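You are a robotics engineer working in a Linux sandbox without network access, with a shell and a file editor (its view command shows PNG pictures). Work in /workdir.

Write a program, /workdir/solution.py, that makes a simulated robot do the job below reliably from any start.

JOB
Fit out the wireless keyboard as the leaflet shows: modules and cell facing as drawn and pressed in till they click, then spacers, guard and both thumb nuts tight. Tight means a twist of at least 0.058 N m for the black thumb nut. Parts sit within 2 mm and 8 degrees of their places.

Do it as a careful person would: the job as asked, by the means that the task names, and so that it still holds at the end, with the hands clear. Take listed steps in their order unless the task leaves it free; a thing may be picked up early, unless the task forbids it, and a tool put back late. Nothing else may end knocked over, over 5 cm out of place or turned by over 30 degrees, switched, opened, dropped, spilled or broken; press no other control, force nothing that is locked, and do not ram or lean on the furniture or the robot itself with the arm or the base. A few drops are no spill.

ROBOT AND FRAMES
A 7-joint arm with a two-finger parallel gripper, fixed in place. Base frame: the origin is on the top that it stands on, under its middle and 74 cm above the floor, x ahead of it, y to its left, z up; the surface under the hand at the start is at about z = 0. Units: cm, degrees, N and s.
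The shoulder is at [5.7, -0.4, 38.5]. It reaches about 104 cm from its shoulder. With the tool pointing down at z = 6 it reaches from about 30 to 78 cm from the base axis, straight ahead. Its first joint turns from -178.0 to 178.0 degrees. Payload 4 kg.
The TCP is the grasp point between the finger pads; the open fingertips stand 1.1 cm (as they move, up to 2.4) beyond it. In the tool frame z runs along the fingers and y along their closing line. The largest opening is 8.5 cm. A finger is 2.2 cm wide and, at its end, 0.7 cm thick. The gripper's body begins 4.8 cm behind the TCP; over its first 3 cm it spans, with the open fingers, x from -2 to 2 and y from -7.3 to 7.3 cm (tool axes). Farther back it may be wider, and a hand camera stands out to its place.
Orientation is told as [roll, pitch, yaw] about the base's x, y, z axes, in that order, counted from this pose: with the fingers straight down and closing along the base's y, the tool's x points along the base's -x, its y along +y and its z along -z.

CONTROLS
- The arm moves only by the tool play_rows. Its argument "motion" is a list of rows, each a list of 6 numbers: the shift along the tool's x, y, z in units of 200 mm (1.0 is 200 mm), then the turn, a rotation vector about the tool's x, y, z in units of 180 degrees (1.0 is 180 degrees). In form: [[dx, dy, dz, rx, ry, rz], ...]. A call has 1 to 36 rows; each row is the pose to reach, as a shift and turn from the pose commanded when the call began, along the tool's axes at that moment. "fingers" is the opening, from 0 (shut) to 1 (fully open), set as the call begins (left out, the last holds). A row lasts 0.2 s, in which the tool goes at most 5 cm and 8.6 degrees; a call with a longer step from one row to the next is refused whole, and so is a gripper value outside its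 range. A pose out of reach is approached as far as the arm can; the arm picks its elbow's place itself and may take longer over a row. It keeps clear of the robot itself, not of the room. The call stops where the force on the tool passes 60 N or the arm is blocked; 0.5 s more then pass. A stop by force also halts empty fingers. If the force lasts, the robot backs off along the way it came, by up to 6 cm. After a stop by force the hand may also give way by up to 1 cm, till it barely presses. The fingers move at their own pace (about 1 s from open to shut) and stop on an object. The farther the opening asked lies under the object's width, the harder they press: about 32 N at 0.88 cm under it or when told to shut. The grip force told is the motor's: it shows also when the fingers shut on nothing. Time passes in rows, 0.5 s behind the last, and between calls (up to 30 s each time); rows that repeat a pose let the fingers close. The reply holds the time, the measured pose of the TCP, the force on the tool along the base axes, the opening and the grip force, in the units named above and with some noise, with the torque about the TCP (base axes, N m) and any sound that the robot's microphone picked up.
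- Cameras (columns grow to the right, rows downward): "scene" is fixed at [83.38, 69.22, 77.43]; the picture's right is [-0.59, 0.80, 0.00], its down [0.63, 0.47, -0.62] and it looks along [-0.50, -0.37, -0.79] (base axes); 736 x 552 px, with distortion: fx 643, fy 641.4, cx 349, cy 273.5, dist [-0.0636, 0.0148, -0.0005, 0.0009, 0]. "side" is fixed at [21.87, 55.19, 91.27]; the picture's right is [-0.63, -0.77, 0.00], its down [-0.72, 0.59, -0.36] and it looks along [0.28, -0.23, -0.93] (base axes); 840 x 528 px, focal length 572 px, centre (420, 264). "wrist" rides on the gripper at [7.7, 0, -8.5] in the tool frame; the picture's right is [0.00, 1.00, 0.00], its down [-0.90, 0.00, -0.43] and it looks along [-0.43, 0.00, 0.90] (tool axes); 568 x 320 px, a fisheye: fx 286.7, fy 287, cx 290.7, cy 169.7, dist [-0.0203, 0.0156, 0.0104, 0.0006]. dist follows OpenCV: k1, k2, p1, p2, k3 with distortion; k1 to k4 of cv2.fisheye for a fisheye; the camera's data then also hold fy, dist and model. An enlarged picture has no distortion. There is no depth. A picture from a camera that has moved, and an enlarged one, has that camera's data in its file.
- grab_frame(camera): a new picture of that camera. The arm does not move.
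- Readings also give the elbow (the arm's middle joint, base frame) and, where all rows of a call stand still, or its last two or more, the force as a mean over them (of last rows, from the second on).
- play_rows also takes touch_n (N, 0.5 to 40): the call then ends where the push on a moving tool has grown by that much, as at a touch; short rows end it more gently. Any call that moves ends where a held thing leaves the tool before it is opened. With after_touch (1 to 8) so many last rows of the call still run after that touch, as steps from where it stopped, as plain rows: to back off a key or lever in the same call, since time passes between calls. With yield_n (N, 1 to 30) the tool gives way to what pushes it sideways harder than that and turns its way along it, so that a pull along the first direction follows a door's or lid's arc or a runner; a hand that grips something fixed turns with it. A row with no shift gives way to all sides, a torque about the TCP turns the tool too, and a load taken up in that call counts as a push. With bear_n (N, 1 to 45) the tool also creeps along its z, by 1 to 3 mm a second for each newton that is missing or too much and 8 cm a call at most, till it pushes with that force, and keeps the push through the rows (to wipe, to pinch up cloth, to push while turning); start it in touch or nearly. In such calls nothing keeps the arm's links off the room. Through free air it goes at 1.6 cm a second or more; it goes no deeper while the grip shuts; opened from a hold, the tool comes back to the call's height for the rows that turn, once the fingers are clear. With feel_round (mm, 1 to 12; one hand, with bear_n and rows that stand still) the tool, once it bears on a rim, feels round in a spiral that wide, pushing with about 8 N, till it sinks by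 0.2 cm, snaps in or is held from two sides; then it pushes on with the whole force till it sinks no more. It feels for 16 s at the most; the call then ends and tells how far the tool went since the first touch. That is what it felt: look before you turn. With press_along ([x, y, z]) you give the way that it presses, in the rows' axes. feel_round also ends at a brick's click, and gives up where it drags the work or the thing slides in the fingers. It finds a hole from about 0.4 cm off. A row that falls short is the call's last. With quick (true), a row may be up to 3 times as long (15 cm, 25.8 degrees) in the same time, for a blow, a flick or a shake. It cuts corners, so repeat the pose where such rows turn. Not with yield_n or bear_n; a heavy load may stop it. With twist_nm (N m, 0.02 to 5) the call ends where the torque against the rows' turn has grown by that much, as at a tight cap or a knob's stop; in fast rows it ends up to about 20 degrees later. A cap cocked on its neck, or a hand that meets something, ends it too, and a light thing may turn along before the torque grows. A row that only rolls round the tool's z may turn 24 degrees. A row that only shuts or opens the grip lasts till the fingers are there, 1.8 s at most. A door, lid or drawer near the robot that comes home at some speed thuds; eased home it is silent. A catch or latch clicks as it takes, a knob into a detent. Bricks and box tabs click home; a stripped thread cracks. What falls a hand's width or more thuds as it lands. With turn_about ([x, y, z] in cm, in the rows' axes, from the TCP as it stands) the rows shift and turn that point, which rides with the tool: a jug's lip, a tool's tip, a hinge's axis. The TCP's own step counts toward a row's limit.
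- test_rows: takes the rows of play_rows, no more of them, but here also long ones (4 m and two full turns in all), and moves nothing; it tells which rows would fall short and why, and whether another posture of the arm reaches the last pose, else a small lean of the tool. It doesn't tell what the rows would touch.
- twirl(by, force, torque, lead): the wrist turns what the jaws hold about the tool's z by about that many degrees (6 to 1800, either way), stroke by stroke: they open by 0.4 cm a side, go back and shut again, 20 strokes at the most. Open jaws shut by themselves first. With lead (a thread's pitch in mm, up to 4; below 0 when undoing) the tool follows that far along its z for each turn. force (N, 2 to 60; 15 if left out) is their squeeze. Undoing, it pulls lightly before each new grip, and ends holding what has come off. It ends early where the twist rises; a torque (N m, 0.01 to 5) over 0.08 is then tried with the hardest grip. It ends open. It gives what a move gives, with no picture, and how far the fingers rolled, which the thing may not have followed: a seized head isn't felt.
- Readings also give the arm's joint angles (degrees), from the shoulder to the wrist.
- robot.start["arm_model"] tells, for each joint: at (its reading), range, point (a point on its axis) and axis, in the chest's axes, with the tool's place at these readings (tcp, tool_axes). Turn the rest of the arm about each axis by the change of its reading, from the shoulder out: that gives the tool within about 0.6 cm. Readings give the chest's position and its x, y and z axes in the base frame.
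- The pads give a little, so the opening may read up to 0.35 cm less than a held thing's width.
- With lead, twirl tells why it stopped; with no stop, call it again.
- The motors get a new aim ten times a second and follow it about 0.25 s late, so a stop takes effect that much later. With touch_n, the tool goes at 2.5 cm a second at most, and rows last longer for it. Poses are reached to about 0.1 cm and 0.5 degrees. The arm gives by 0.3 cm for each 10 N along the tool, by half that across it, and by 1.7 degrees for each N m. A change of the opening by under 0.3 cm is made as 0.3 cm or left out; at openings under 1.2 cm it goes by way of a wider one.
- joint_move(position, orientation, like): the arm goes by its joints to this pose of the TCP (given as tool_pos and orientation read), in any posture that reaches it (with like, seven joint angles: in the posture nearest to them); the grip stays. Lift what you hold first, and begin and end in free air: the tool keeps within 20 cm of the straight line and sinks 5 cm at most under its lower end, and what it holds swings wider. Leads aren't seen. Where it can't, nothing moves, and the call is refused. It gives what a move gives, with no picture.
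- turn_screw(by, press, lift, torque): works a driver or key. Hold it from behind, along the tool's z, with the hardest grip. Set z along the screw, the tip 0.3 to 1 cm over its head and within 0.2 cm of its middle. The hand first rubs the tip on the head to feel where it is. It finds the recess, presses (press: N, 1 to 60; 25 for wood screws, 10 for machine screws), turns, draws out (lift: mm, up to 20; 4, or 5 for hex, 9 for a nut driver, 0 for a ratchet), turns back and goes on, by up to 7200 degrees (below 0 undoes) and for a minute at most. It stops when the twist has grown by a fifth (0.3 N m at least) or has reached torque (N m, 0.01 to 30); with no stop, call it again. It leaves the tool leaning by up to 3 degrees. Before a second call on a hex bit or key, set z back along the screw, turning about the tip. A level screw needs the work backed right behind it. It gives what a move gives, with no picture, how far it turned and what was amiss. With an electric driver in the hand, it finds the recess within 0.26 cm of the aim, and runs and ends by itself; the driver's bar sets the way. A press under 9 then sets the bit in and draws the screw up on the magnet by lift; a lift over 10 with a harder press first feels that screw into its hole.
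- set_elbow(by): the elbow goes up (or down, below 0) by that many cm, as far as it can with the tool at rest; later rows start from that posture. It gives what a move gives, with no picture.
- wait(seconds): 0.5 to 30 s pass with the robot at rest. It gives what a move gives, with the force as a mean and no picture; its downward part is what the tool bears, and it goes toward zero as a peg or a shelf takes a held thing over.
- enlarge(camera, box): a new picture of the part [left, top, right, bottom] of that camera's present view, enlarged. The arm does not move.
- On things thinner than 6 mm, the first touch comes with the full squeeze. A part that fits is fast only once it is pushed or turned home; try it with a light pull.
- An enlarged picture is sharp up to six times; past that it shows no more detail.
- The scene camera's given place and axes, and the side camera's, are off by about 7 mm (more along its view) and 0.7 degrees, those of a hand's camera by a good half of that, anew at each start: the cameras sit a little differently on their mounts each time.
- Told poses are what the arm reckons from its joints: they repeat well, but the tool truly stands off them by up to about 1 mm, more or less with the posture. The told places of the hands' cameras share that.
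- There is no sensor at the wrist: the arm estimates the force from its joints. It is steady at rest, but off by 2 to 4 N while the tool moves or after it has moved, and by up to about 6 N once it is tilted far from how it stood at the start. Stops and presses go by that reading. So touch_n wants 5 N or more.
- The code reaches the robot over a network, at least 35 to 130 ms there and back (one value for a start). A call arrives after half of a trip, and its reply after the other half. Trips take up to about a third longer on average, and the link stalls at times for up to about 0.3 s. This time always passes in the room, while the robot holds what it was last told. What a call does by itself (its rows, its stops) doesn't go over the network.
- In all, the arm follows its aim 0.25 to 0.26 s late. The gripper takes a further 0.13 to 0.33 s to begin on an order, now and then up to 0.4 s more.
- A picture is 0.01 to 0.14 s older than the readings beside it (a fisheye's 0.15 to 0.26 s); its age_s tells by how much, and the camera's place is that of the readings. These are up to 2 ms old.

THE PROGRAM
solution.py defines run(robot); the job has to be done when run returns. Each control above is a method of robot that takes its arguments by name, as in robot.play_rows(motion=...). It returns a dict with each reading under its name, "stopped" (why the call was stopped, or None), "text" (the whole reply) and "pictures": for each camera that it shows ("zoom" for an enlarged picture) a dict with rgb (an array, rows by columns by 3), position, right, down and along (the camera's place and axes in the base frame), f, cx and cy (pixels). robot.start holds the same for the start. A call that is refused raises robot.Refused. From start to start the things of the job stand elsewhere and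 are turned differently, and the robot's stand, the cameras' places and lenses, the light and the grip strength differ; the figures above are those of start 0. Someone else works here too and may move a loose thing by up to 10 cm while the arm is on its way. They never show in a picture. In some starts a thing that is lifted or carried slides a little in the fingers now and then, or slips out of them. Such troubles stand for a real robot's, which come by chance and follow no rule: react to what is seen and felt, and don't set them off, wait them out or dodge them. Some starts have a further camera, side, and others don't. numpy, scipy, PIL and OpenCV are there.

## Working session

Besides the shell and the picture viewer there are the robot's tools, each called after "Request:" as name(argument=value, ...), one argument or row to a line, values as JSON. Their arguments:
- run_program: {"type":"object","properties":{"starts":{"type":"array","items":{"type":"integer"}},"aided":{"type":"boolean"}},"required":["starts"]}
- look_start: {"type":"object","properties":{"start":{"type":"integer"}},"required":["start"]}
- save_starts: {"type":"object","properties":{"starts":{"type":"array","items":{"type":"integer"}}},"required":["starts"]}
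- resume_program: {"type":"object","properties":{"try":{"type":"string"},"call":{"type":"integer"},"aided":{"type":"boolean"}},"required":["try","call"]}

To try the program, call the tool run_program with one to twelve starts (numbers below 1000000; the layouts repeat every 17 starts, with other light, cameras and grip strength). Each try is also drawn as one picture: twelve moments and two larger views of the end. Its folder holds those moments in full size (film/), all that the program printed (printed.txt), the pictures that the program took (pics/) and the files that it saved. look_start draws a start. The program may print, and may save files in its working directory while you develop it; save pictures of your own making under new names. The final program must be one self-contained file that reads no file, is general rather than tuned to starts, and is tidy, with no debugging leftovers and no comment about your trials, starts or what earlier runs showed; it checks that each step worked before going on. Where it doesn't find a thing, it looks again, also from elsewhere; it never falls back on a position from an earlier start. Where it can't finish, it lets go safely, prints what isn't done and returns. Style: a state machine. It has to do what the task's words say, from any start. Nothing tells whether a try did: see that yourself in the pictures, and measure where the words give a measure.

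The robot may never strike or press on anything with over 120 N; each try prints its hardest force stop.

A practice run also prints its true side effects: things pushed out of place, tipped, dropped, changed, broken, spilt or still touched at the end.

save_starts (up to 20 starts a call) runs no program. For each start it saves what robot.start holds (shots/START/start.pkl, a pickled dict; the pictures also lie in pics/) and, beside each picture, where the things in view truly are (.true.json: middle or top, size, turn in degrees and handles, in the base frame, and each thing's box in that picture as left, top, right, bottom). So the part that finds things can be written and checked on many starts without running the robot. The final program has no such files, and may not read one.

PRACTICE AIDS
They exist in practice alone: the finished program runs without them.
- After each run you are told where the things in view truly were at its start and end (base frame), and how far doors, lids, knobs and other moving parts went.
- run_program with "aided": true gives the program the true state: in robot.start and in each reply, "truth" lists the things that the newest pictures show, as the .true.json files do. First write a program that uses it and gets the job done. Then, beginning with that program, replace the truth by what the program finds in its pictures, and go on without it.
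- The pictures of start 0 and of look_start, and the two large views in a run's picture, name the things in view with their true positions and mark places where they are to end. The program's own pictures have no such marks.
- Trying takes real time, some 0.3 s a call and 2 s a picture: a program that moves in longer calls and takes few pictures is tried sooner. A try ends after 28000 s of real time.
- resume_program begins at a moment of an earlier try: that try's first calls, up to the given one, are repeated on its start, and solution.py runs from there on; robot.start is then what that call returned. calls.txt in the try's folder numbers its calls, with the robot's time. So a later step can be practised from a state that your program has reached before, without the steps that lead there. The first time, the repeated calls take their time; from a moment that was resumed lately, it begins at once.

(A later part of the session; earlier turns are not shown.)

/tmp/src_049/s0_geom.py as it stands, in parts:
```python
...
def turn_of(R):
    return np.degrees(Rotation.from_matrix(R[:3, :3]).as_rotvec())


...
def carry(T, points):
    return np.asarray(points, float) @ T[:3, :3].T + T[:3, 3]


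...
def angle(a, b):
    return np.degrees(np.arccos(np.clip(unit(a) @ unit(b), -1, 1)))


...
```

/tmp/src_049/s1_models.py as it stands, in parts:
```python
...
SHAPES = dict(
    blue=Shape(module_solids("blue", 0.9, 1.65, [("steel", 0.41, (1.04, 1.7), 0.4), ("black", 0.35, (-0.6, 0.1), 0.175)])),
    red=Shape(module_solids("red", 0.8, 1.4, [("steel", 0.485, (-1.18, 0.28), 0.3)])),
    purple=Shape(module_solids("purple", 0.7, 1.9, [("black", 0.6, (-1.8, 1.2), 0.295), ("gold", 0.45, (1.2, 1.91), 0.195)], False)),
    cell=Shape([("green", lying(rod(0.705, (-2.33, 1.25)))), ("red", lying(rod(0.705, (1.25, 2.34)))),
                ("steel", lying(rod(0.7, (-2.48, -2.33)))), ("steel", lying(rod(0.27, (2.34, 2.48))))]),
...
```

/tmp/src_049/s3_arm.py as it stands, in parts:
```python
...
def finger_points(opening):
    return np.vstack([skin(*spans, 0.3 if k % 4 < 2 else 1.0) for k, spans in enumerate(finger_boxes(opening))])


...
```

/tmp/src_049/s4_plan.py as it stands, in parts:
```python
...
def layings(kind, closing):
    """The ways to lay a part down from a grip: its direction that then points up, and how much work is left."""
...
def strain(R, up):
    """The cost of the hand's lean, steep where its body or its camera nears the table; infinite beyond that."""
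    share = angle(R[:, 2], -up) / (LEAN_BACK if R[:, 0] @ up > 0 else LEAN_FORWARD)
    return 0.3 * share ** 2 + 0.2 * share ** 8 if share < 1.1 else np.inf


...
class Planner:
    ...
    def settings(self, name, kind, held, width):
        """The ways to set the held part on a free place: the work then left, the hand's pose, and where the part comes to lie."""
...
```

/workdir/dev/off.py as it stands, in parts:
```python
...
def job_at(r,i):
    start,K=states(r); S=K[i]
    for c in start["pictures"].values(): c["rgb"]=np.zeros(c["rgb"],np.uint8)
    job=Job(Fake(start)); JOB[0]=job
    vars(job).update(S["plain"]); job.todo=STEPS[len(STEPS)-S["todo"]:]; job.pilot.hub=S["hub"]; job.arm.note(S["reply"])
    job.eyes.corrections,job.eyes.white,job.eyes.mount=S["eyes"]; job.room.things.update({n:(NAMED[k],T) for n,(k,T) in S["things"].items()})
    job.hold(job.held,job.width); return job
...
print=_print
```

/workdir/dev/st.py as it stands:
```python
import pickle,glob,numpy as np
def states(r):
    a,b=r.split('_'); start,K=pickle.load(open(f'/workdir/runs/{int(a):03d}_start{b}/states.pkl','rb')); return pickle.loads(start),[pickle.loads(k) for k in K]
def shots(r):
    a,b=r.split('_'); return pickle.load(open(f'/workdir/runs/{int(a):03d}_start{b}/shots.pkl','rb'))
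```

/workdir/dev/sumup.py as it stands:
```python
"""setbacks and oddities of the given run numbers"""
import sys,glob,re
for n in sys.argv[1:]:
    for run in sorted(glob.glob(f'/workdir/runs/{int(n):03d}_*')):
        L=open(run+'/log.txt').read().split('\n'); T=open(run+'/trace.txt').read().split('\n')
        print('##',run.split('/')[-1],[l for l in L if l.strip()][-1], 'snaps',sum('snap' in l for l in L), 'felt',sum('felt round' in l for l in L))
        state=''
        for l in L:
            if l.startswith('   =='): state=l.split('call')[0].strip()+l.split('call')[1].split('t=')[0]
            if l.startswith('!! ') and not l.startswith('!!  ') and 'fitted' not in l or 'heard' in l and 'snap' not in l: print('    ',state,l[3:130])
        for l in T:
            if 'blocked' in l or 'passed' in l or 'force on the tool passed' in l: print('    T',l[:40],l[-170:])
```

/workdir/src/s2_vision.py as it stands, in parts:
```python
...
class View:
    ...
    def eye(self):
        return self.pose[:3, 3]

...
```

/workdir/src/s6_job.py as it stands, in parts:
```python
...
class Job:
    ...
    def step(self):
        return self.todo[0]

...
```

Request:
run_program(
  starts=[126,127,128,129,130,131,132,133,134,135,136,137],
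)

```text
start 126: the program ran to its end; ended at 1740 s after 887 calls; force stops 0; side effects: none; picture: runs/050_start126/film.png
truly, at the start (base frame, cm): clear guard plate middle [24.7, 45.0, 1.9], turned 90.0 degrees; brass spacer middle [43.0, 61.8, 2.0], turned -100.0 degrees; brass spacer middle [45.6, 70.0, 1.0], turned -52.0 degrees; blue controller module middle [19.2, 29.9, 0.5], turned 170.0 degrees; red radio module middle [43.2, 25.3, 1.6], turned 80.0 degrees; purple display module middle [26.9, 31.1, 1.6], turned -166.0 degrees; green cell middle [42.0, 29.8, 1.7], turned -86.0 degrees; black thumb nut middle [20.2, 67.9, 0.8], turned -90.0 degrees; black thumb nut middle [23.2, 62.1, 1.7], turned -14.0 degrees; wireless keyboard middle [37.4, 45.0, 3.0], turned 90.0 degrees; green kit board middle [33.2, 45.0, 1.0], turned 90.0 degrees; leaflet middle [7.3, 48.2, 13.3], turned 92.0 degrees
truly, at the end (base frame, cm): clear guard plate middle [33.8, 45.0, 4.3], turned 90.0 degrees; brass spacer middle [33.8, 54.4, 3.2], turned -89.0 degrees; brass spacer middle [33.8, 35.6, 3.2], turned 30.0 degrees; blue controller module middle [33.8, 43.4, 3.0], turned 90.0 degrees; red radio module middle [33.8, 47.3, 2.9], turned 90.0 degrees; purple display module middle [33.8, 51.0, 2.9], turned 90.0 degrees; green cell middle [33.8, 39.2, 3.1], turned 90.0 degrees; black thumb nut middle [24.8, 55.3, 1.8], turned -30.0 degrees; black thumb nut middle [33.8, 35.6, 5.1], turned -46.0 degrees; wireless keyboard middle [37.4, 45.0, 3.0], turned 90.0 degrees; green kit board middle [33.2, 45.0, 1.0], turned 90.0 degrees; leaflet middle [7.3, 48.2, 13.3], turned 92.0 degrees
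Not done: right thumb nut

start 127: the program ran to its end; ended at 1377 s after 606 calls; force stops 0; side effects: none; picture: runs/050_start127/film.png
truly, at the start (base frame, cm): clear guard plate middle [49.3, 14.4, 1.9], turned 45.0 degrees; brass spacer middle [75.7, 14.8, 2.0], turned -135.0 degrees; brass spacer middle [64.1, 27.8, 2.0], turned -148.0 degrees; blue controller module middle [45.6, -11.6, 1.6], turned 62.0 degrees; red radio module middle [37.3, 6.1, 1.6], turned 57.0 degrees; purple display module middle [32.7, -11.1, 0.6], turned -136.0 degrees; green cell middle [44.8, -1.8, 1.7], turned -56.0 degrees; black thumb nut middle [78.7, 17.5, 1.7], turned -159.0 degrees; black thumb nut middle [69.2, 20.0, 1.7], turned -40.0 degrees
truly, at the end (base frame, cm): clear guard plate middle [55.7, 8.0, 4.3], turned 45.0 degrees; brass spacer middle [49.1, 1.2, 3.2], turned 165.0 degrees; brass spacer middle [62.3, 14.6, 3.2], turned -135.0 degrees; blue controller module middle [54.6, 6.8, 3.0], turned 45.0 degrees; red radio module middle [57.3, 9.6, 2.9], turned 45.0 degrees; purple display module middle [60.0, 12.2, 2.9], turned 45.0 degrees; green cell middle [51.6, 3.8, 3.1], turned 45.0 degrees; black thumb nut middle [49.1, 1.3, 5.1], turned 173.0 degrees; black thumb nut middle [62.3, 14.6, 5.1], turned -81.0 degrees; wireless keyboard middle [58.3, 5.4, 3.0], turned 45.0 degrees; green kit board middle [55.3, 8.4, 1.0], turned 45.0 degrees; leaflet middle [36.5, 27.6, 13.3], turned 43.0 degrees
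bring: stopped in row 11: the held thing left the tool; the commanded pose is now the measured one
lay_down: stopped in row 16: the held thing left the tool; the commanded pose is now the measured one
pick: the fingers met something on the way down
pick: stopped in row 6: the held thing left the tool; the commanded pose is now the measured one
The keyboard is fitted out.

start 128: the program ran to its end; ended at 1166 s after 474 calls; force stops 0; side effects: none; picture: runs/050_start128/film.png
truly, at the start (base frame, cm): clear guard plate middle [45.0, 24.7, 1.9], turned 180.0 degrees; brass spacer middle [21.2, 28.2, 2.0], turned 138.0 degrees; brass spacer middle [32.4, 34.0, 2.0], turned -135.0 degrees; blue controller module middle [63.7, 22.0, 1.6], turned 62.0 degrees; red radio module middle [68.7, 30.3, 1.7], turned -44.0 degrees; purple display module middle [68.6, 47.4, 0.6], turned 89.0 degrees; green cell middle [60.8, 36.3, 1.7], turned 123.0 degrees; black thumb nut middle [24.0, 22.5, 1.7], turned 122.0 degrees; black thumb nut middle [29.0, 38.0, 1.7], turned 105.0 degrees; wireless keyboard middle [45.0, 37.4, 3.0], turned 180.0 degrees; green kit board middle [45.0, 33.2, 1.0], turned 180.0 degrees; leaflet middle [52.8, 6.6, 13.3], turned -180.0 degrees
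truly, at the end (base frame, cm): clear guard plate middle [45.0, 33.8, 4.3], turned -180.0 degrees; brass spacer middle [35.6, 33.8, 3.2], turned 120.0 degrees; brass spacer middle [54.4, 33.8, 3.2], turned -120.0 degrees; blue controller module middle [46.6, 33.7, 3.0], turned 180.0 degrees; red radio module middle [42.7, 33.8, 2.9], turned 180.0 degrees; purple display module middle [39.0, 33.8, 2.9], turned 180.0 degrees; green cell middle [50.8, 33.8, 3.1], turned 180.0 degrees; black thumb nut middle [54.4, 33.8, 5.1], turned 89.0 degrees; black thumb nut middle [35.6, 33.8, 5.1], turned 74.0 degrees; wireless keyboard middle [45.0, 37.4, 3.0], turned 180.0 degrees; green kit board middle [45.0, 33.2, 1.0], turned 180.0 degrees; leaflet middle [52.8, 6.6, 13.3], turned -180.0 degrees
The keyboard is fitted out.

start 129: the program ran to its end; ended at 1262 s after 516 calls; force stops 0; side effects: none; picture: runs/050_start129/film.png
truly, at the start (base frame, cm): clear guard plate middle [49.3, 14.4, 1.9], turned 45.0 degrees; brass spacer middle [58.1, 24.1, 2.0], turned 107.0 degrees; brass spacer middle [65.0, 26.8, 2.0], turned 55.0 degrees; blue controller module middle [48.7, -19.0, 0.5], turned -85.0 degrees; red radio module middle [42.6, -8.2, 1.6], turned -145.0 degrees; purple display module middle [29.0, 2.4, 0.6], turned -34.0 degrees; green cell middle [51.1, -7.8, 1.7], turned 162.0 degrees; black thumb nut middle [62.0, 20.4, 1.7], turned -168.0 degrees; black thumb nut middle [71.9, 22.6, 1.7], turned 27.0 degrees; wireless keyboard middle [58.3, 5.4, 3.0], turned 45.0 degrees; green kit board middle [55.3, 8.4, 1.0], turned 45.0 degrees; leaflet middle [34.8, 25.0, 13.3], turned 49.0 degrees
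truly, at the end (base frame, cm): clear guard plate middle [55.7, 7.9, 4.3], turned 45.0 degrees; brass spacer middle [62.4, 14.6, 3.2], turned 105.0 degrees; brass spacer middle [49.1, 1.4, 3.2], turned 44.0 degrees; blue controller module middle [54.6, 6.9, 3.0], turned 45.0 degrees; red radio module middle [57.4, 9.6, 2.9], turned 45.0 degrees; purple display module middle [60.0, 12.2, 2.9], turned 45.0 degrees; green cell middle [51.6, 3.9, 3.1], turned 44.0 degrees; black thumb nut middle [62.4, 14.6, 5.1], turned 163.0 degrees; black thumb nut middle [49.1, 1.4, 5.1], turned 0.0 degrees; wireless keyboard middle [58.3, 5.4, 3.0], turned 45.0 degrees; green kit board middle [55.3, 8.4, 1.0], turned 45.0 degrees; leaflet middle [34.9, 25.3, 13.3], turned 49.0 degrees
The keyboard is fitted out.

start 130: the program ran to its end; ended at 1214 s after 506 calls; force stops 0; side effects: none; picture: runs/050_start130/film.png
truly, at the start (base frame, cm): clear guard plate middle [45.7, 17.9, 1.9], turned 45.0 degrees; brass spacer middle [54.7, 29.7, 2.0], turned -49.0 degrees; brass spacer middle [57.8, 33.2, 2.0], turned -144.0 degrees; blue controller module middle [31.2, -4.6, 1.6], turned 11.0 degrees; red radio module middle [30.4, 5.4, 1.6], turned 77.0 degrees; purple display module middle [51.0, -8.0, 0.6], turned -87.0 degrees; green cell middle [39.5, 1.4, 1.7], turned 79.0 degrees; black thumb nut middle [59.0, 26.7, 1.7], turned 167.0 degrees; black thumb nut middle [60.2, 21.6, 1.7], turned -2.0 degrees; wireless keyboard middle [54.7, 8.9, 3.0], turned 45.0 degrees
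truly, at the end (base frame, cm): clear guard plate middle [52.2, 11.5, 4.3], turned 45.0 degrees; brass spacer middle [58.9, 18.1, 3.2], turned -75.0 degrees; brass spacer middle [45.5, 4.8, 3.2], turned -135.0 degrees; blue controller module middle [51.0, 10.4, 3.0], turned 45.0 degrees; red radio module middle [53.8, 13.1, 2.9], turned 45.0 degrees; purple display module middle [56.4, 15.7, 2.9], turned 45.0 degrees; green cell middle [48.1, 7.4, 3.1], turned 45.0 degrees; black thumb nut middle [45.5, 4.8, 5.1], turned 5.0 degrees; black thumb nut middle [58.8, 18.1, 5.1], turned -36.0 degrees; wireless keyboard middle [54.7, 8.9, 3.0], turned 45.0 degrees; green kit board middle [51.8, 11.9, 1.0], turned 45.0 degrees; leaflet middle [37.8, 36.0, 13.3], turned 44.0 degrees
bring: stopped in row 5: the held thing left the tool; the commanded pose is now the measured one
The keyboard is fitted out.

start 131: the program ran to its end; ended at 1364 s after 572 calls; force stops 0; side effects: none; picture: runs/050_start131/film.png
truly, at the start (base frame, cm): clear guard plate middle [49.3, 14.4, 1.9], turned 45.0 degrees; brass spacer middle [67.4, 14.5, 2.0], turned 134.0 degrees; brass spacer middle [58.1, 25.2, 2.0], turned 61.0 degrees; blue controller module middle [37.4, 4.2, 1.6], turned -153.0 degrees; red radio module middle [31.7, -11.5, 0.9], turned -141.0 degrees; purple display module middle [45.7, -13.2, 1.6], turned -75.0 degrees; green cell middle [48.9, -4.9, 1.7], turned 28.0 degrees; black thumb nut middle [64.8, 17.0, 1.7], turned 175.0 degrees; black thumb nut middle [81.3, 13.8, 0.7], turned 90.0 degrees; wireless keyboard middle [58.3, 5.4, 3.0], turned 45.0 degrees
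truly, at the end (base frame, cm): clear guard plate middle [55.7, 7.9, 4.3], turned 45.0 degrees; brass spacer middle [62.3, 14.6, 3.2], turned 105.0 degrees; brass spacer middle [49.1, 1.3, 3.2], turned 44.0 degrees; blue controller module middle [54.5, 6.8, 3.0], turned 45.0 degrees; red radio module middle [57.3, 9.6, 2.9], turned 45.0 degrees; purple display module middle [59.9, 12.2, 2.9], turned 45.0 degrees; green cell middle [51.6, 3.8, 3.1], turned 45.0 degrees; black thumb nut middle [62.3, 14.6, 5.1], turned 133.0 degrees; black thumb nut middle [49.1, 1.3, 5.1], turned 71.0 degrees; wireless keyboard middle [58.2, 5.4, 3.0], turned 45.0 degrees; green kit board middle [55.3, 8.3, 1.0], turned 45.0 degrees; leaflet middle [35.4, 23.3, 13.3], turned 40.0 degrees
pick: the left thumb nut is not where it was
The keyboard is fitted out.

start 132: the program ran to its end; ended at 1152 s after 468 calls; force stops 0; side effects: none; picture: runs/050_start132/film.png
truly, at the start (base frame, cm): clear guard plate middle [38.7, 10.8, 1.9], turned 45.0 degrees; brass spacer middle [58.6, 10.1, 2.0], turned 62.0 degrees; brass spacer middle [62.4, 20.6, 2.0], turned 56.0 degrees; blue controller module middle [26.3, 2.1, 1.6], turned -167.0 degrees; red radio module middle [32.6, -10.8, 1.6], turned 75.0 degrees; purple display module middle [35.4, -18.4, 1.6], turned 73.0 degrees; green cell middle [39.0, -11.2, 1.7], turned -13.0 degrees; black thumb nut middle [56.9, 26.8, 1.7], turned -74.0 degrees; black thumb nut middle [55.2, 13.2, 1.7], turned -22.0 degrees; leaflet middle [28.2, 25.7, 13.3], turned 46.0 degrees
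truly, at the end (base frame, cm): clear guard plate middle [45.1, 4.4, 4.3], turned 45.0 degrees; brass spacer middle [51.8, 11.1, 3.2], turned 105.0 degrees; brass spacer middle [38.5, -2.2, 3.2], turned 45.0 degrees; blue controller module middle [43.9, 3.3, 3.0], turned 45.0 degrees; red radio module middle [46.7, 6.1, 2.9], turned 45.0 degrees; purple display module middle [49.4, 8.7, 2.9], turned 45.0 degrees; green cell middle [41.0, 0.3, 3.1], turned 45.0 degrees; black thumb nut middle [38.4, -2.2, 5.1], turned 77.0 degrees; black thumb nut middle [51.8, 11.1, 5.1], turned -65.0 degrees; wireless keyboard middle [47.6, 1.9, 3.0], turned 45.0 degrees; green kit board middle [44.7, 4.8, 1.0], turned 45.0 degrees; leaflet middle [28.2, 25.7, 13.3], turned 46.0 degrees
The keyboard is fitted out.

start 133: the program ran to its end; ended at 1235 s after 497 calls; force stops 0; side effects: none; picture: runs/050_start133/film.png
truly, at the start (base frame, cm): clear guard plate middle [45.0, 24.7, 1.9], turned 180.0 degrees; brass spacer middle [25.4, 43.3, 2.0], turned -25.0 degrees; brass spacer middle [24.1, 25.0, 2.0], turned -142.0 degrees; blue controller module middle [58.7, 24.9, 1.6], turned -118.0 degrees; red radio module middle [67.8, 44.2, 1.6], turned -46.0 degrees; purple display module middle [65.5, 27.1, 1.6], turned 32.0 degrees; green cell middle [59.2, 40.8, 1.7], turned 109.0 degrees; black thumb nut middle [22.4, 19.0, 0.8], turned -77.0 degrees; black thumb nut middle [29.3, 38.2, 1.7], turned 167.0 degrees; wireless keyboard middle [45.0, 37.4, 3.0], turned 180.0 degrees; green kit board middle [45.0, 33.2, 1.0], turned 180.0 degrees
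truly, at the end (base frame, cm): clear guard plate middle [45.0, 33.9, 4.3], turned -180.0 degrees; brass spacer middle [35.6, 33.8, 3.2], turned 0.0 degrees; brass spacer middle [54.4, 33.8, 3.2], turned -136.0 degrees; blue controller module middle [46.6, 33.8, 3.0], turned -180.0 degrees; red radio module middle [42.7, 33.8, 2.9], turned 180.0 degrees; purple display module middle [39.0, 33.8, 2.9], turned -180.0 degrees; green cell middle [50.8, 33.8, 3.1], turned -180.0 degrees; black thumb nut middle [35.6, 33.8, 5.1], turned -156.0 degrees; black thumb nut middle [54.4, 33.8, 5.1], turned 129.0 degrees; wireless keyboard middle [45.0, 37.4, 3.0], turned -180.0 degrees; green kit board middle [45.0, 33.2, 1.0], turned 180.0 degrees; leaflet middle [53.5, 6.8, 13.3], turned 173.0 degrees
The keyboard is fitted out.

start 134: the program ran to its end; ended at 1152 s after 469 calls; force stops 0; side effects: none; picture: runs/050_start134/film.png
truly, at the start (base frame, cm): clear guard plate middle [29.7, 45.0, 1.9], turned 90.0 degrees; brass spacer middle [30.6, 65.5, 2.0], turned -84.0 degrees; brass spacer middle [24.3, 60.5, 0.5], turned 90.0 degrees; blue controller module middle [28.4, 31.3, 1.6], turned 110.0 degrees; red radio module middle [38.6, 24.8, 1.6], turned -117.0 degrees; purple display module middle [33.3, 14.8, 0.7], turned -4.0 degrees; green cell middle [42.8, 30.7, 1.7], turned -178.0 degrees; black thumb nut middle [37.5, 64.5, 1.7], turned -155.0 degrees; black thumb nut middle [41.1, 65.8, 1.7], turned 76.0 degrees; leaflet middle [12.0, 35.2, 13.3], turned 83.0 degrees
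truly, at the end (base frame, cm): clear guard plate middle [38.8, 45.0, 4.3], turned 90.0 degrees; brass spacer middle [38.8, 54.4, 3.2], turned -108.0 degrees; brass spacer middle [38.7, 35.6, 3.2], turned 73.0 degrees; blue controller module middle [38.7, 43.4, 3.0], turned 90.0 degrees; red radio module middle [38.8, 47.3, 2.9], turned 90.0 degrees; purple display module middle [38.8, 51.0, 2.9], turned 90.0 degrees; green cell middle [38.7, 39.2, 3.1], turned 90.0 degrees; black thumb nut middle [38.8, 54.4, 5.1], turned 16.0 degrees; black thumb nut middle [38.7, 35.6, 5.1], turned 27.0 degrees; wireless keyboard middle [42.3, 45.0, 3.0], turned 90.0 degrees; green kit board middle [38.2, 45.0, 1.0], turned 90.0 degrees; leaflet middle [12.0, 35.2, 13.3], turned 83.0 degrees
find_kit: stopped in row 2: the arm was blocked (arm near the robot's body); the commanded pose is now the measured one
find_kit: stopped in row 2: the arm was blocked (arm near the robot's body); the commanded pose is now the measured one
The keyboard is fitted out.

start 135: the program ran to its end; ended at 1135 s after 473 calls; force stops 0; side effects: none; picture: runs/050_start135/film.png
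truly, at the start (base frame, cm): clear guard plate middle [42.2, 21.4, 1.9], turned 45.0 degrees; brass spacer middle [53.8, 31.3, 2.0], turned 65.0 degrees; brass spacer middle [62.5, 27.9, 2.0], turned 46.0 degrees; blue controller module middle [36.8, -2.0, 1.6], turned 94.0 degrees; red radio module middle [41.8, -4.7, 1.6], turned -50.0 degrees; purple display module middle [33.7, -7.8, 1.6], turned 166.0 degrees; green cell middle [45.9, -0.8, 1.7], turned -124.0 degrees; black thumb nut middle [67.7, 24.8, 1.7], turned -55.0 degrees; black thumb nut middle [54.4, 37.5, 1.7], turned -10.0 degrees; wireless keyboard middle [51.2, 12.5, 3.0], turned 45.0 degrees; green kit board middle [48.2, 15.4, 1.0], turned 45.0 degrees
truly, at the end (base frame, cm): clear guard plate middle [48.7, 15.0, 4.3], turned 45.0 degrees; brass spacer middle [55.3, 21.7, 3.2], turned 105.0 degrees; brass spacer middle [42.0, 8.4, 3.2], turned 45.0 degrees; blue controller module middle [47.5, 13.9, 3.0], turned 45.0 degrees; red radio module middle [50.3, 16.6, 2.9], turned 45.0 degrees; purple display module middle [52.9, 19.2, 2.9], turned 45.0 degrees; green cell middle [44.6, 10.9, 3.1], turned 45.0 degrees; black thumb nut middle [55.3, 21.7, 5.1], turned -90.0 degrees; black thumb nut middle [42.0, 8.4, 5.1], turned -49.0 degrees; wireless keyboard middle [51.2, 12.5, 3.0], turned 45.0 degrees; green kit board middle [48.2, 15.4, 1.0], turned 45.0 degrees; leaflet middle [26.3, 29.9, 13.3], turned 45.0 degrees
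pick: the purple module is not where it was
bring: stopped in row 13: the held thing left the tool; the commanded pose is now the measured one
The keyboard is fitted out.

start 136: the program ran to its end; ended at 1259 s after 533 calls; force stops 0; side effects: none; picture: runs/050_start136/film.png
truly, at the start (base frame, cm): clear guard plate middle [45.0, 24.7, 1.9], turned 180.0 degrees; brass spacer middle [31.9, 31.4, 2.0], turned -162.0 degrees; brass spacer middle [31.8, 38.6, 2.0], turned -14.0 degrees; blue controller module middle [65.9, 43.3, 1.6], turned 28.0 degrees; red radio module middle [61.1, 24.4, 1.6], turned -95.0 degrees; purple display module middle [66.6, 18.6, 0.6], turned 94.0 degrees; green cell middle [58.6, 32.2, 1.7], turned -168.0 degrees; black thumb nut middle [21.4, 44.3, 1.7], turned -78.0 degrees; black thumb nut middle [32.2, 35.1, 1.7], turned 78.0 degrees; wireless keyboard middle [45.0, 37.4, 3.0], turned 180.0 degrees
truly, at the end (base frame, cm): clear guard plate middle [45.0, 33.8, 4.3], turned 180.0 degrees; brass spacer middle [54.5, 33.8, 3.2], turned -179.0 degrees; brass spacer middle [35.6, 33.8, 3.2], turned 0.0 degrees; blue controller module middle [46.6, 33.7, 3.0], turned 180.0 degrees; red radio module middle [42.7, 33.8, 2.9], turned 180.0 degrees; purple display module middle [39.0, 33.8, 2.9], turned 180.0 degrees; green cell middle [50.8, 33.8, 3.1], turned 179.0 degrees; black thumb nut middle [35.6, 33.8, 5.1], turned -109.0 degrees; black thumb nut middle [54.4, 33.8, 5.1], turned 44.0 degrees; wireless keyboard middle [45.0, 37.4, 3.0], turned 180.0 degrees; green kit board middle [45.0, 33.2, 1.0], turned 180.0 degrees; leaflet middle [45.2, 6.6, 13.3], turned -176.0 degrees
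pick: the left spacer is not where it was
The keyboard is fitted out.

start 137: the program ran to its end; ended at 1097 s after 443 calls; force stops 0; side effects: none; picture: runs/050_start137/film.png
truly, at the start (base frame, cm): clear guard plate middle [45.0, 24.7, 1.9], turned 180.0 degrees; brass spacer middle [27.9, 22.9, 2.0], turned 25.0 degrees; brass spacer middle [20.6, 41.6, 2.0], turned 60.0 degrees; blue controller module middle [65.1, 42.6, 1.6], turned -6.0 degrees; red radio module middle [59.3, 23.9, 1.6], turned 10.0 degrees; purple display module middle [70.6, 41.0, 1.6], turned 88.0 degrees; green cell middle [59.4, 36.9, 1.7], turned 11.0 degrees; black thumb nut middle [29.1, 43.0, 1.7], turned 169.0 degrees; black thumb nut middle [21.6, 32.4, 1.7], turned 159.0 degrees; wireless keyboard middle [45.0, 37.4, 3.0], turned 180.0 degrees; green kit board middle [45.0, 33.2, 1.0], turned 180.0 degrees
truly, at the end (base frame, cm): clear guard plate middle [45.0, 33.8, 4.3], turned 180.0 degrees; brass spacer middle [35.7, 33.8, 3.2], turned 0.0 degrees; brass spacer middle [54.4, 33.9, 3.2], turned 60.0 degrees; blue controller module middle [46.6, 33.8, 3.0], turned -180.0 degrees; red radio module middle [42.7, 33.8, 2.9], turned 180.0 degrees; purple display module middle [39.0, 33.8, 2.9], turned -180.0 degrees; green cell middle [50.8, 33.8, 3.1], turned 180.0 degrees; black thumb nut middle [35.6, 33.8, 5.1], turned 133.0 degrees; black thumb nut middle [54.4, 33.8, 5.1], turned 121.0 degrees; wireless keyboard middle [45.0, 37.4, 3.0], turned -180.0 degrees; green kit board middle [45.0, 33.2, 1.0], turned 180.0 degrees; leaflet middle [53.6, 6.2, 13.3], turned -171.0 degrees
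The keyboard is fitted out.
```

```bash
cd /workdir && python dev/sumup.py 50; grep -n "thumb nut" runs/050_start126/log.txt | head -80; cat runs/050_start126/printed.txt
```

```text
## 050_start126 !! Not done: right thumb nut snaps 4 felt 0
     == [120] 886 finish right thumb nut  Not done: right thumb nut
## 050_start127 !! The keyboard is fitted out. snaps 4 felt 0
     == [40] 308 bring left spacer  bring: stopped in row 11: the held thing left the tool; the commanded pose is now the measured one
     == [44] 347 lay_down left spacer  lay_down: stopped in row 16: the held thing left the tool; the commanded pose is now the measured one
     == [47] 362 pick left spacer  pick: the fingers met something on the way down
     == [67] 461 pick guard  pick: stopped in row 6: the held thing left the tool; the commanded pose is now the measured one
## 050_start128 !! The keyboard is fitted out. snaps 4 felt 0
## 050_start129 !! The keyboard is fitted out. snaps 4 felt 0
## 050_start130 !! The keyboard is fitted out. snaps 4 felt 0
     == [38] 306 bring cell  bring: stopped in row 5: the held thing left the tool; the commanded pose is now the measured one
## 050_start131 !! The keyboard is fitted out. snaps 4 felt 0
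     == [66] 432 pick left thumb nut  pick: the left thumb nut is not where it was
## 050_start132 !! The keyboard is fitted out. snaps 4 felt 0
## 050_start133 !! The keyboard is fitted out. snaps 4 felt 1
## 050_start134 !! The keyboard is fitted out. snaps 4 felt 0
     == [0] 0 find_kit blue module  find_kit: stopped in row 2: the arm was blocked (arm near the robot's body); the commanded pose is now the measured one
     == [2] 2 find_kit blue module  find_kit: stopped in row 2: the arm was blocked (arm near the robot's body); the commanded pose is now the measured one
    T 2 t=1.2 play_rows 2 [ 0.    0.   -2.59    0.1, 0.0] F[-0.2, 0.3, -0.2] M[-0.17, -0.16, -0.11] o=8.51 stopped in row 2: the arm was blocked (arm near the robot's body); the commanded pose is now the measured one 
    T 4 t=2.4 play_rows 2 [ 0.    0.01 -2.35   0.1, 0.0] F[-0.1, -0.2, -1.1] M[-0.06, -0.09, -0.12] o=8.51 stopped in row 2: the arm was blocked (arm near the robot's body); the commanded pose is now the measured one 
## 050_start135 !! The keyboard is fitted out. snaps 4 felt 0
     == [20] 179 pick purple module  pick: the purple module is not where it was
     == [24] 212 bring purple module  bring: stopped in row 13: the held thing left the tool; the commanded pose is now the measured one
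## 050_start136 !! The keyboard is fitted out. snaps 4 felt 0
     == [45] 346 pick left spacer  pick: the left spacer is not where it was
## 050_start137 !! The keyboard is fitted out. snaps 4 felt 0
8:   examine left thumb nut: credit 1.54 support 0.76 tilt 1 yaw 118 [23.2  62.04  1.88] 1 (pic 21) (pic 22)
9:   examine right thumb nut: credit 0.93 support 0.69 tilt 90 yaw -90 [19.97 67.84  0.77] 1 (pic 23) (pic 24) (pic 25) (pic 26)
197:   == [68] call 468 begin_step left thumb nut t=829
198:   == [69] call 468 pick left thumb nut t=829
203:   == [70] call 482 bring left thumb nut t=848
204:   == [71] call 484 line_up left thumb nut t=854 (pic 100)
208:   == [72] call 494 set_down left thumb nut t=864
210:   == [73] call 495 tighten left thumb nut t=866
216:   == [74] call 501 check left thumb nut t=1058 (pic 103)
218:   == [75] call 503 end_step left thumb nut t=1060
219:   == [76] call 503 begin_step right thumb nut t=1060
220:   == [77] call 503 pick right thumb nut t=1060
225:   == [78] call 518 lay_down right thumb nut t=1092
228:   == [79] call 526 locate right thumb nut t=1112 (pic 107) (pic 108)
229:   examine right thumb nut: credit 1.11 support 0.73 tilt 90 yaw -30 [24.61 61.93  1.77] 1
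230:   == [80] call 532 pick right thumb nut t=1118
236:   == [81] call 543 lay_down right thumb nut t=1138
239:   == [82] call 551 locate right thumb nut t=1156 (pic 112) (pic 113)
240:   examine right thumb nut: credit 1.33 support 0.72 tilt 90 yaw -29 [24.14 60.68  1.8 ] 1
241:   == [83] call 558 pick right thumb nut t=1164
247:   == [84] call 569 lay_down right thumb nut t=1184
250:   == [85] call 577 locate right thumb nut t=1202 (pic 117) (pic 118)
251:   examine right thumb nut: credit 1.15 support 0.71 tilt 90 yaw -31 [24.64 59.49  1.78] 1
252:   == [86] call 583 pick right thumb nut t=1210
257:   == [87] call 598 lay_down right thumb nut t=1235
260:   == [88] call 606 locate right thumb nut t=1253 (pic 122) (pic 123)
261:   examine right thumb nut: credit 1.12 support 0.68 tilt 90 yaw -30 [24.66 58.55  1.8 ] 1
262:   == [89] call 613 pick right thumb nut t=1262
268:   == [90] call 625 lay_down right thumb nut t=1283
271:   == [91] call 633 locate right thumb nut t=1301 (pic 127) (pic 128)
272:   examine right thumb nut: credit 1.12 support 0.70 tilt 90 yaw 151 [24.75 57.53  1.78] 1
273:   == [92] call 639 pick right thumb nut t=1309
279:   == [93] call 653 lay_down right thumb nut t=1333
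282:   == [94] call 661 locate right thumb nut t=1350 (pic 132) (pic 133)
283:   examine right thumb nut: credit 1.20 support 0.71 tilt 90 yaw -30 [24.6  56.47  1.78] 1
284:   == [95] call 668 pick right thumb nut t=1358
290:   == [96] call 679 lay_down right thumb nut t=1378
293:   == [97] call 687 locate right thumb nut t=1395 (pic 137) (pic 138)
294:   examine right thumb nut: credit 1.26 support 0.71 tilt 90 yaw 150 [24.61 55.5   1.78] 1
295:   == [98] call 694 pick right thumb nut t=1402
301:   == [99] call 705 lay_down right thumb nut t=1422
304:   == [100] call 713 locate right thumb nut t=1438 (pic 142) (pic 143)
305:   examine right thumb nut: credit 1.03 support 0.69 tilt 90 yaw -30 [24.66 54.91  1.78] 1
306:   == [101] call 719 pick right thumb nut t=1446
312:   == [102] call 732 lay_down right thumb nut t=1469
315:   == [103] call 740 locate right thumb nut t=1485 (pic 147) (pic 148)
316:   examine right thumb nut: credit 1.19 support 0.71 tilt 90 yaw 150 [24.68 55.02  1.79] 1
317:   == [104] call 747 pick right thumb nut t=1495
323:   == [105] call 759 lay_down right thumb nut t=1517
326:   == [106] call 767 locate right thumb nut t=1533 (pic 152) (pic 153)
327:   examine right thumb nut: credit 1.12 support 0.68 tilt 90 yaw 150 [24.77 54.97  1.78] 1
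328:   == [107] call 774 pick right thumb nut t=1541
333:   == [108] call 788 lay_down right thumb nut t=1564
336:   == [109] call 796 locate right thumb nut t=1581 (pic 157) (pic 158)
337:   examine right thumb nut: credit 1.22 support 0.72 tilt 90 yaw 150 [24.8  55.15  1.78] 1
338:   == [110] call 802 pick right thumb nut t=1588
344:   == [111] call 814 lay_down right thumb nut t=1610
347:   == [112] call 822 locate right thumb nut t=1626 (pic 162) (pic 163)
348:   examine right thumb nut: credit 1.20 support 0.70 tilt 90 yaw -30 [24.72 55.05  1.78] 1
349:   == [113] call 829 pick right thumb nut t=1634
354:   == [114] call 843 lay_down right thumb nut t=1656
357:   == [115] call 851 locate right thumb nut t=1673 (pic 167) (pic 168)
358:   examine right thumb nut: credit 1.23 support 0.72 tilt 90 yaw 150 [24.67 55.    1.78] 1
359:   == [116] call 858 pick right thumb nut t=1681
365:   == [117] call 871 lay_down right thumb nut t=1702
368:   == [118] call 879 locate right thumb nut t=1719 (pic 172) (pic 173)
369:   examine right thumb nut: credit 1.22 support 0.71 tilt 90 yaw 150 [24.65 55.06  1.79] 1
370:   == [119] call 886 pick right thumb nut t=1727
371:   == [120] call 886 finish right thumb nut t=1727
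372:!! Not done: right thumb nut
Not done: right thumb nut
```

View /workdir/runs/050_start126/film.png

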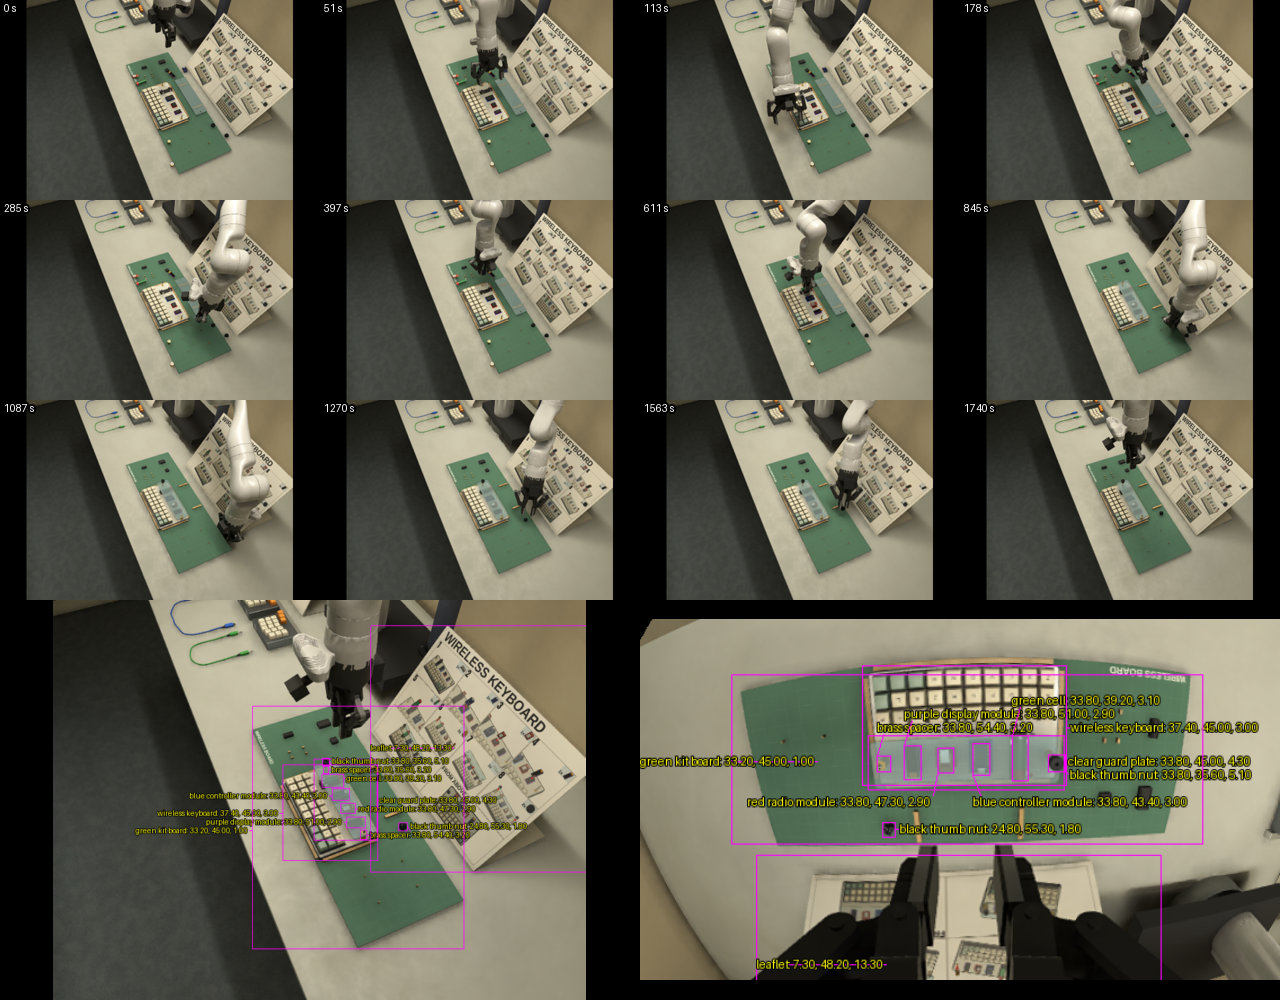

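```bash
cd /workdir && sed -n 219,262p runs/050_start126/log.txt; cat dev/off.py
```

```text
   == [76] call 503 begin_step right thumb nut t=1060
   == [77] call 503 pick right thumb nut t=1060
   grasp width 1.6 open 2.7 lean 5 work 4.0 cost 4.21 (pic 104)
   hover support 0.61 [ 0.01  0.01  0.   -0.    0.05  0.28]
   shut 1.55 44.8 (pic 105)
   held support 0.53 [-0.   -0.03 -0.01  0.02  2.51 -0.14]
   == [78] call 518 lay_down right thumb nut t=1092
   lay work 4.0 then 2.17 lean 2 [17.    8.5   1.78] 12 (pic 106)
   held support 0.56 [ 0.01  0.01 -0.02  0.01 -0.14 -0.12]
   == [79] call 526 locate right thumb nut t=1112 (pic 107) (pic 108)
   examine right thumb nut: credit 1.11 support 0.73 tilt 90 yaw -30 [24.61 61.93  1.77] 1
   == [80] call 532 pick right thumb nut t=1118
   grasp width 1.6 open 2.7 lean 35 work 1.0 cost 2.16 (pic 109)
   hover support 0.65 [-0.06 -0.07  0.    0.   -0.01  0.11]
   floor felt; spare 0.07 growth 0.04 change -0.01
   shut 1.59 44.6 (pic 110)
   held support 0.67 [-0.05  0.08 -0.01 -0.07 -1.84 -0.39]
   == [81] call 543 lay_down right thumb nut t=1138
   lay work 4.0 then 2.16 lean 33 [15.5   8.5   1.78] 12 (pic 111)
   held support 0.65 [ 0.01  0.   -0.02 -0.03  0.21 -0.26]
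   == [82] call 551 locate right thumb nut t=1156 (pic 112) (pic 113)
   examine right thumb nut: credit 1.33 support 0.72 tilt 90 yaw -29 [24.14 60.68  1.8 ] 1
   == [83] call 558 pick right thumb nut t=1164
   grasp width 1.6 open 2.7 lean 30 work 1.0 cost 2.10 (pic 114)
   hover support 0.57 [-0.05 -0.    0.   -0.    0.    0.25]
   floor felt; spare 0.07 growth 0.05 change -0.03
   shut 1.55 44.6 (pic 115)
   held support 0.60 [ 0.03 -0.03 -0.02  0.07  2.39  0.37]
   == [84] call 569 lay_down right thumb nut t=1184
   lay work 4.0 then 2.16 lean 33 [14.5   8.5   1.78] 12 (pic 116)
   held support 0.64 [ 0.01 -0.   -0.02  0.05 -1.18  0.31]
   == [85] call 577 locate right thumb nut t=1202 (pic 117) (pic 118)
   examine right thumb nut: credit 1.15 support 0.71 tilt 90 yaw -31 [24.64 59.49  1.78] 1
   == [86] call 583 pick right thumb nut t=1210
   grasp width 1.6 open 2.7 lean 35 work 1.0 cost 2.17 (pic 119)
   hover support 0.59 [-0.04 -0.04  0.   -0.   -0.   -0.52]
   shut 1.55 45.0 (pic 120)
   held support 0.62 [ 0.01  0.   -0.03 -0.06 -1.98 -0.46]
   == [87] call 598 lay_down right thumb nut t=1235
   lay work 4.0 then 2.16 lean 33 [13.5   8.5   1.78] 12 (pic 121)
   held support 0.62 [ 0.01  0.   -0.01 -0.01 -0.46 -0.3 ]
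   == [88] call 606 locate right thumb nut t=1253 (pic 122) (pic 123)
   examine right thumb nut: credit 1.12 support 0.68 tilt 90 yaw -30 [24.66 58.55  1.8 ] 1
   == [89] call 613 pick right thumb nut t=1262
"""offline: rebuild a Job from a saved state (no robot)"""
import sys,pickle,os
os.environ['OMP_NUM_THREADS']='1'; os.environ['OPENBLAS_NUM_THREADS']='1'
sys.path.insert(0,'/workdir/dev')
import glob
src=''.join(open(f).read() for f in sorted(glob.glob('/workdir/src/s*.py')))+open('/workdir/dev/dbg.py').read()
exec(compile(src,'sol','exec'))
from st import states,shots
class Fake:
    class Refused(Exception): pass
    def __init__(s,start): s.start=start
    def test_rows(s,**k): return dict(text='')
def job_at(r,i):
    start,K=states(r); S=K[i]
    for c in start["pictures"].values(): c["rgb"]=np.zeros(c["rgb"],np.uint8)
    job=Job(Fake(start)); JOB[0]=job
    vars(job).update(S["plain"]); job.todo=STEPS[len(STEPS)-S["todo"]:]; job.pilot.hub=S["hub"]; job.arm.note(S["reply"])
    job.eyes.corrections,job.eyes.white,job.eyes.mount=S["eyes"]; job.room.things.update({n:(NAMED[k],T) for n,(k,T) in S["things"].items()})
    job.hold(job.held,job.width); return job
def view_at(r,k,job):
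    s=shots(r)[k]; p=dict(s['pic']); p['rgb']=cv2.imdecode(p['rgb'],1)
    v=View(p,job.eyes.corrections[s['cam']],job.eyes.white)
    v.masks=[(Shape([("black",box(*sp)) for sp in finger_boxes(s['opening'])],10),s['tool'])]
    return v,s
def drawn(v,shape,T,col=(0,255,0),im=None):
    im=np.clip(v.image[:,:,::-1],0,255).astype(np.uint8).copy() if im is None else im
    for p in outline(shape,T,v)[1]: cv2.circle(im,tuple(int(x) for x in p),2,col,-1)
    return im
def flush():
    _print('\n'.join(LOG)); LOG.clear()
print=_print
```

```bash
cd /workdir && cat > dev/t42.py <<'EOF'
exec(open('/workdir/dev/off.py').read())
for i in (81,84,87,90):
    job=job_at('050_start126',i); pl=job.planner; name,kind=job.step.name,job.step.kind
    held=job.held; print('held',held[:3,3],turn_of(held))
    corners,fingers=carry(held,SHAPES[kind].corners),finger_points(round(job.width+0.7,2))
    for up,work in layings(kind,held[1,:3]):
        up=held[:3,:3]@up
        fall=max(0.05,(corners@up).min()+0.08-(fingers@up).min())
        print(' work',work,'up',up,'fall',round(fall,2),'strain',strain(np.eye(3),up),angle(Z,-up))
    n=collections.Counter(w for w,T,r in pl.settings(name,kind,held,job.width)); print(n)
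EOF
python dev/t42.py
```

```text
Traceback (most recent call last):
  File "/workdir/dev/t42.py", line 3, in <module>
    job=job_at('050_start126',i); pl=job.planner; name,kind=job.step.name,job.step.kind
  File "<string>", line 14, in job_at
  File "/workdir/dev/st.py", line 3, in states
    a,b=r.split('_'); start,K=pickle.load(open(f'/workdir/runs/{int(a):03d}_start{b}/states.pkl','rb')); return pickle.loads(start),[pickle.loads(k) for k in K]
                                          ~~~~^^^^^^^^^^^^^^^^^^^^^^^^^^^^^^^^^^^^^^^^^^^^^^^^^^^^^^^^
FileNotFoundError: [Errno 2] No such file or directory: '/workdir/runs/050_startstart126/states.pkl'
```

```bash
cd /workdir && sed -i "s/050_start126/50_126/" dev/t42.py && python dev/t42.py
```

```text
held [-0.14  0.01  2.27] [-99.51  88.06 -54.11]
 work 1 up [ 0.84 -0.   -0.55] fall 0.07 strain 0.37402264470486374 56.83527765679187
 work 4 up [-0.55  0.   -0.84] fall 0.08 strain 0.17054113902939244 33.16472234345838
 work 4 up [0.55 0.   0.84] fall 6.01 strain inf 146.8352776565416
 work 7 up [-0.84 -0.    0.55] fall 5.12 strain inf 123.1647223432081
Counter({4: 34})
held [-0.25  0.01  2.24] [-154.41    9.93  -84.68]
 work 1 up [ 0.84 -0.   -0.54] fall 0.05 strain 0.39082619550073505 57.48506682344832
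 work 4 up [-0.54  0.   -0.84] fall 0.16 strain 0.16235275889284556 32.514933176804526
 work 4 up [ 0.54 -0.    0.84] fall 5.95 strain inf 147.48506682319555
 work 7 up [-0.84 -0.    0.54] fall 5.15 strain inf 122.51493317655178
Counter({4: 34})
held [0.06 0.01 2.31] [-99.67  88.22 -54.27]
 work 1 up [ 0.84  0.   -0.55] fall 0.21 strain 0.3707367248563488 56.70391264863431
 work 4 up [-0.55  0.   -0.84] fall 0.05 strain 0.17224807581265458 33.29608735161552
 work 4 up [0.55 0.   0.84] fall 6.15 strain inf 146.70391264838466
 work 7 up [-0.84  0.    0.55] fall 4.99 strain inf 123.29608735136587
Counter({4: 31})
held [-0.22  0.    2.24] [-154.17   10.42  -85.16]
 work 1 up [ 0.85  0.   -0.53] fall 0.05 strain 0.3998738660699046 57.82057664763586
 work 4 up [-0.53  0.   -0.85] fall 0.13 strain 0.1582829781987322 32.17942335261844
 work 4 up [ 0.53 -0.    0.85] fall 5.98 strain inf 147.82057664738167
 work 7 up [-0.85  0.    0.53] fall 5.1 strain inf 122.17942335236425
Counter({4: 33})
```

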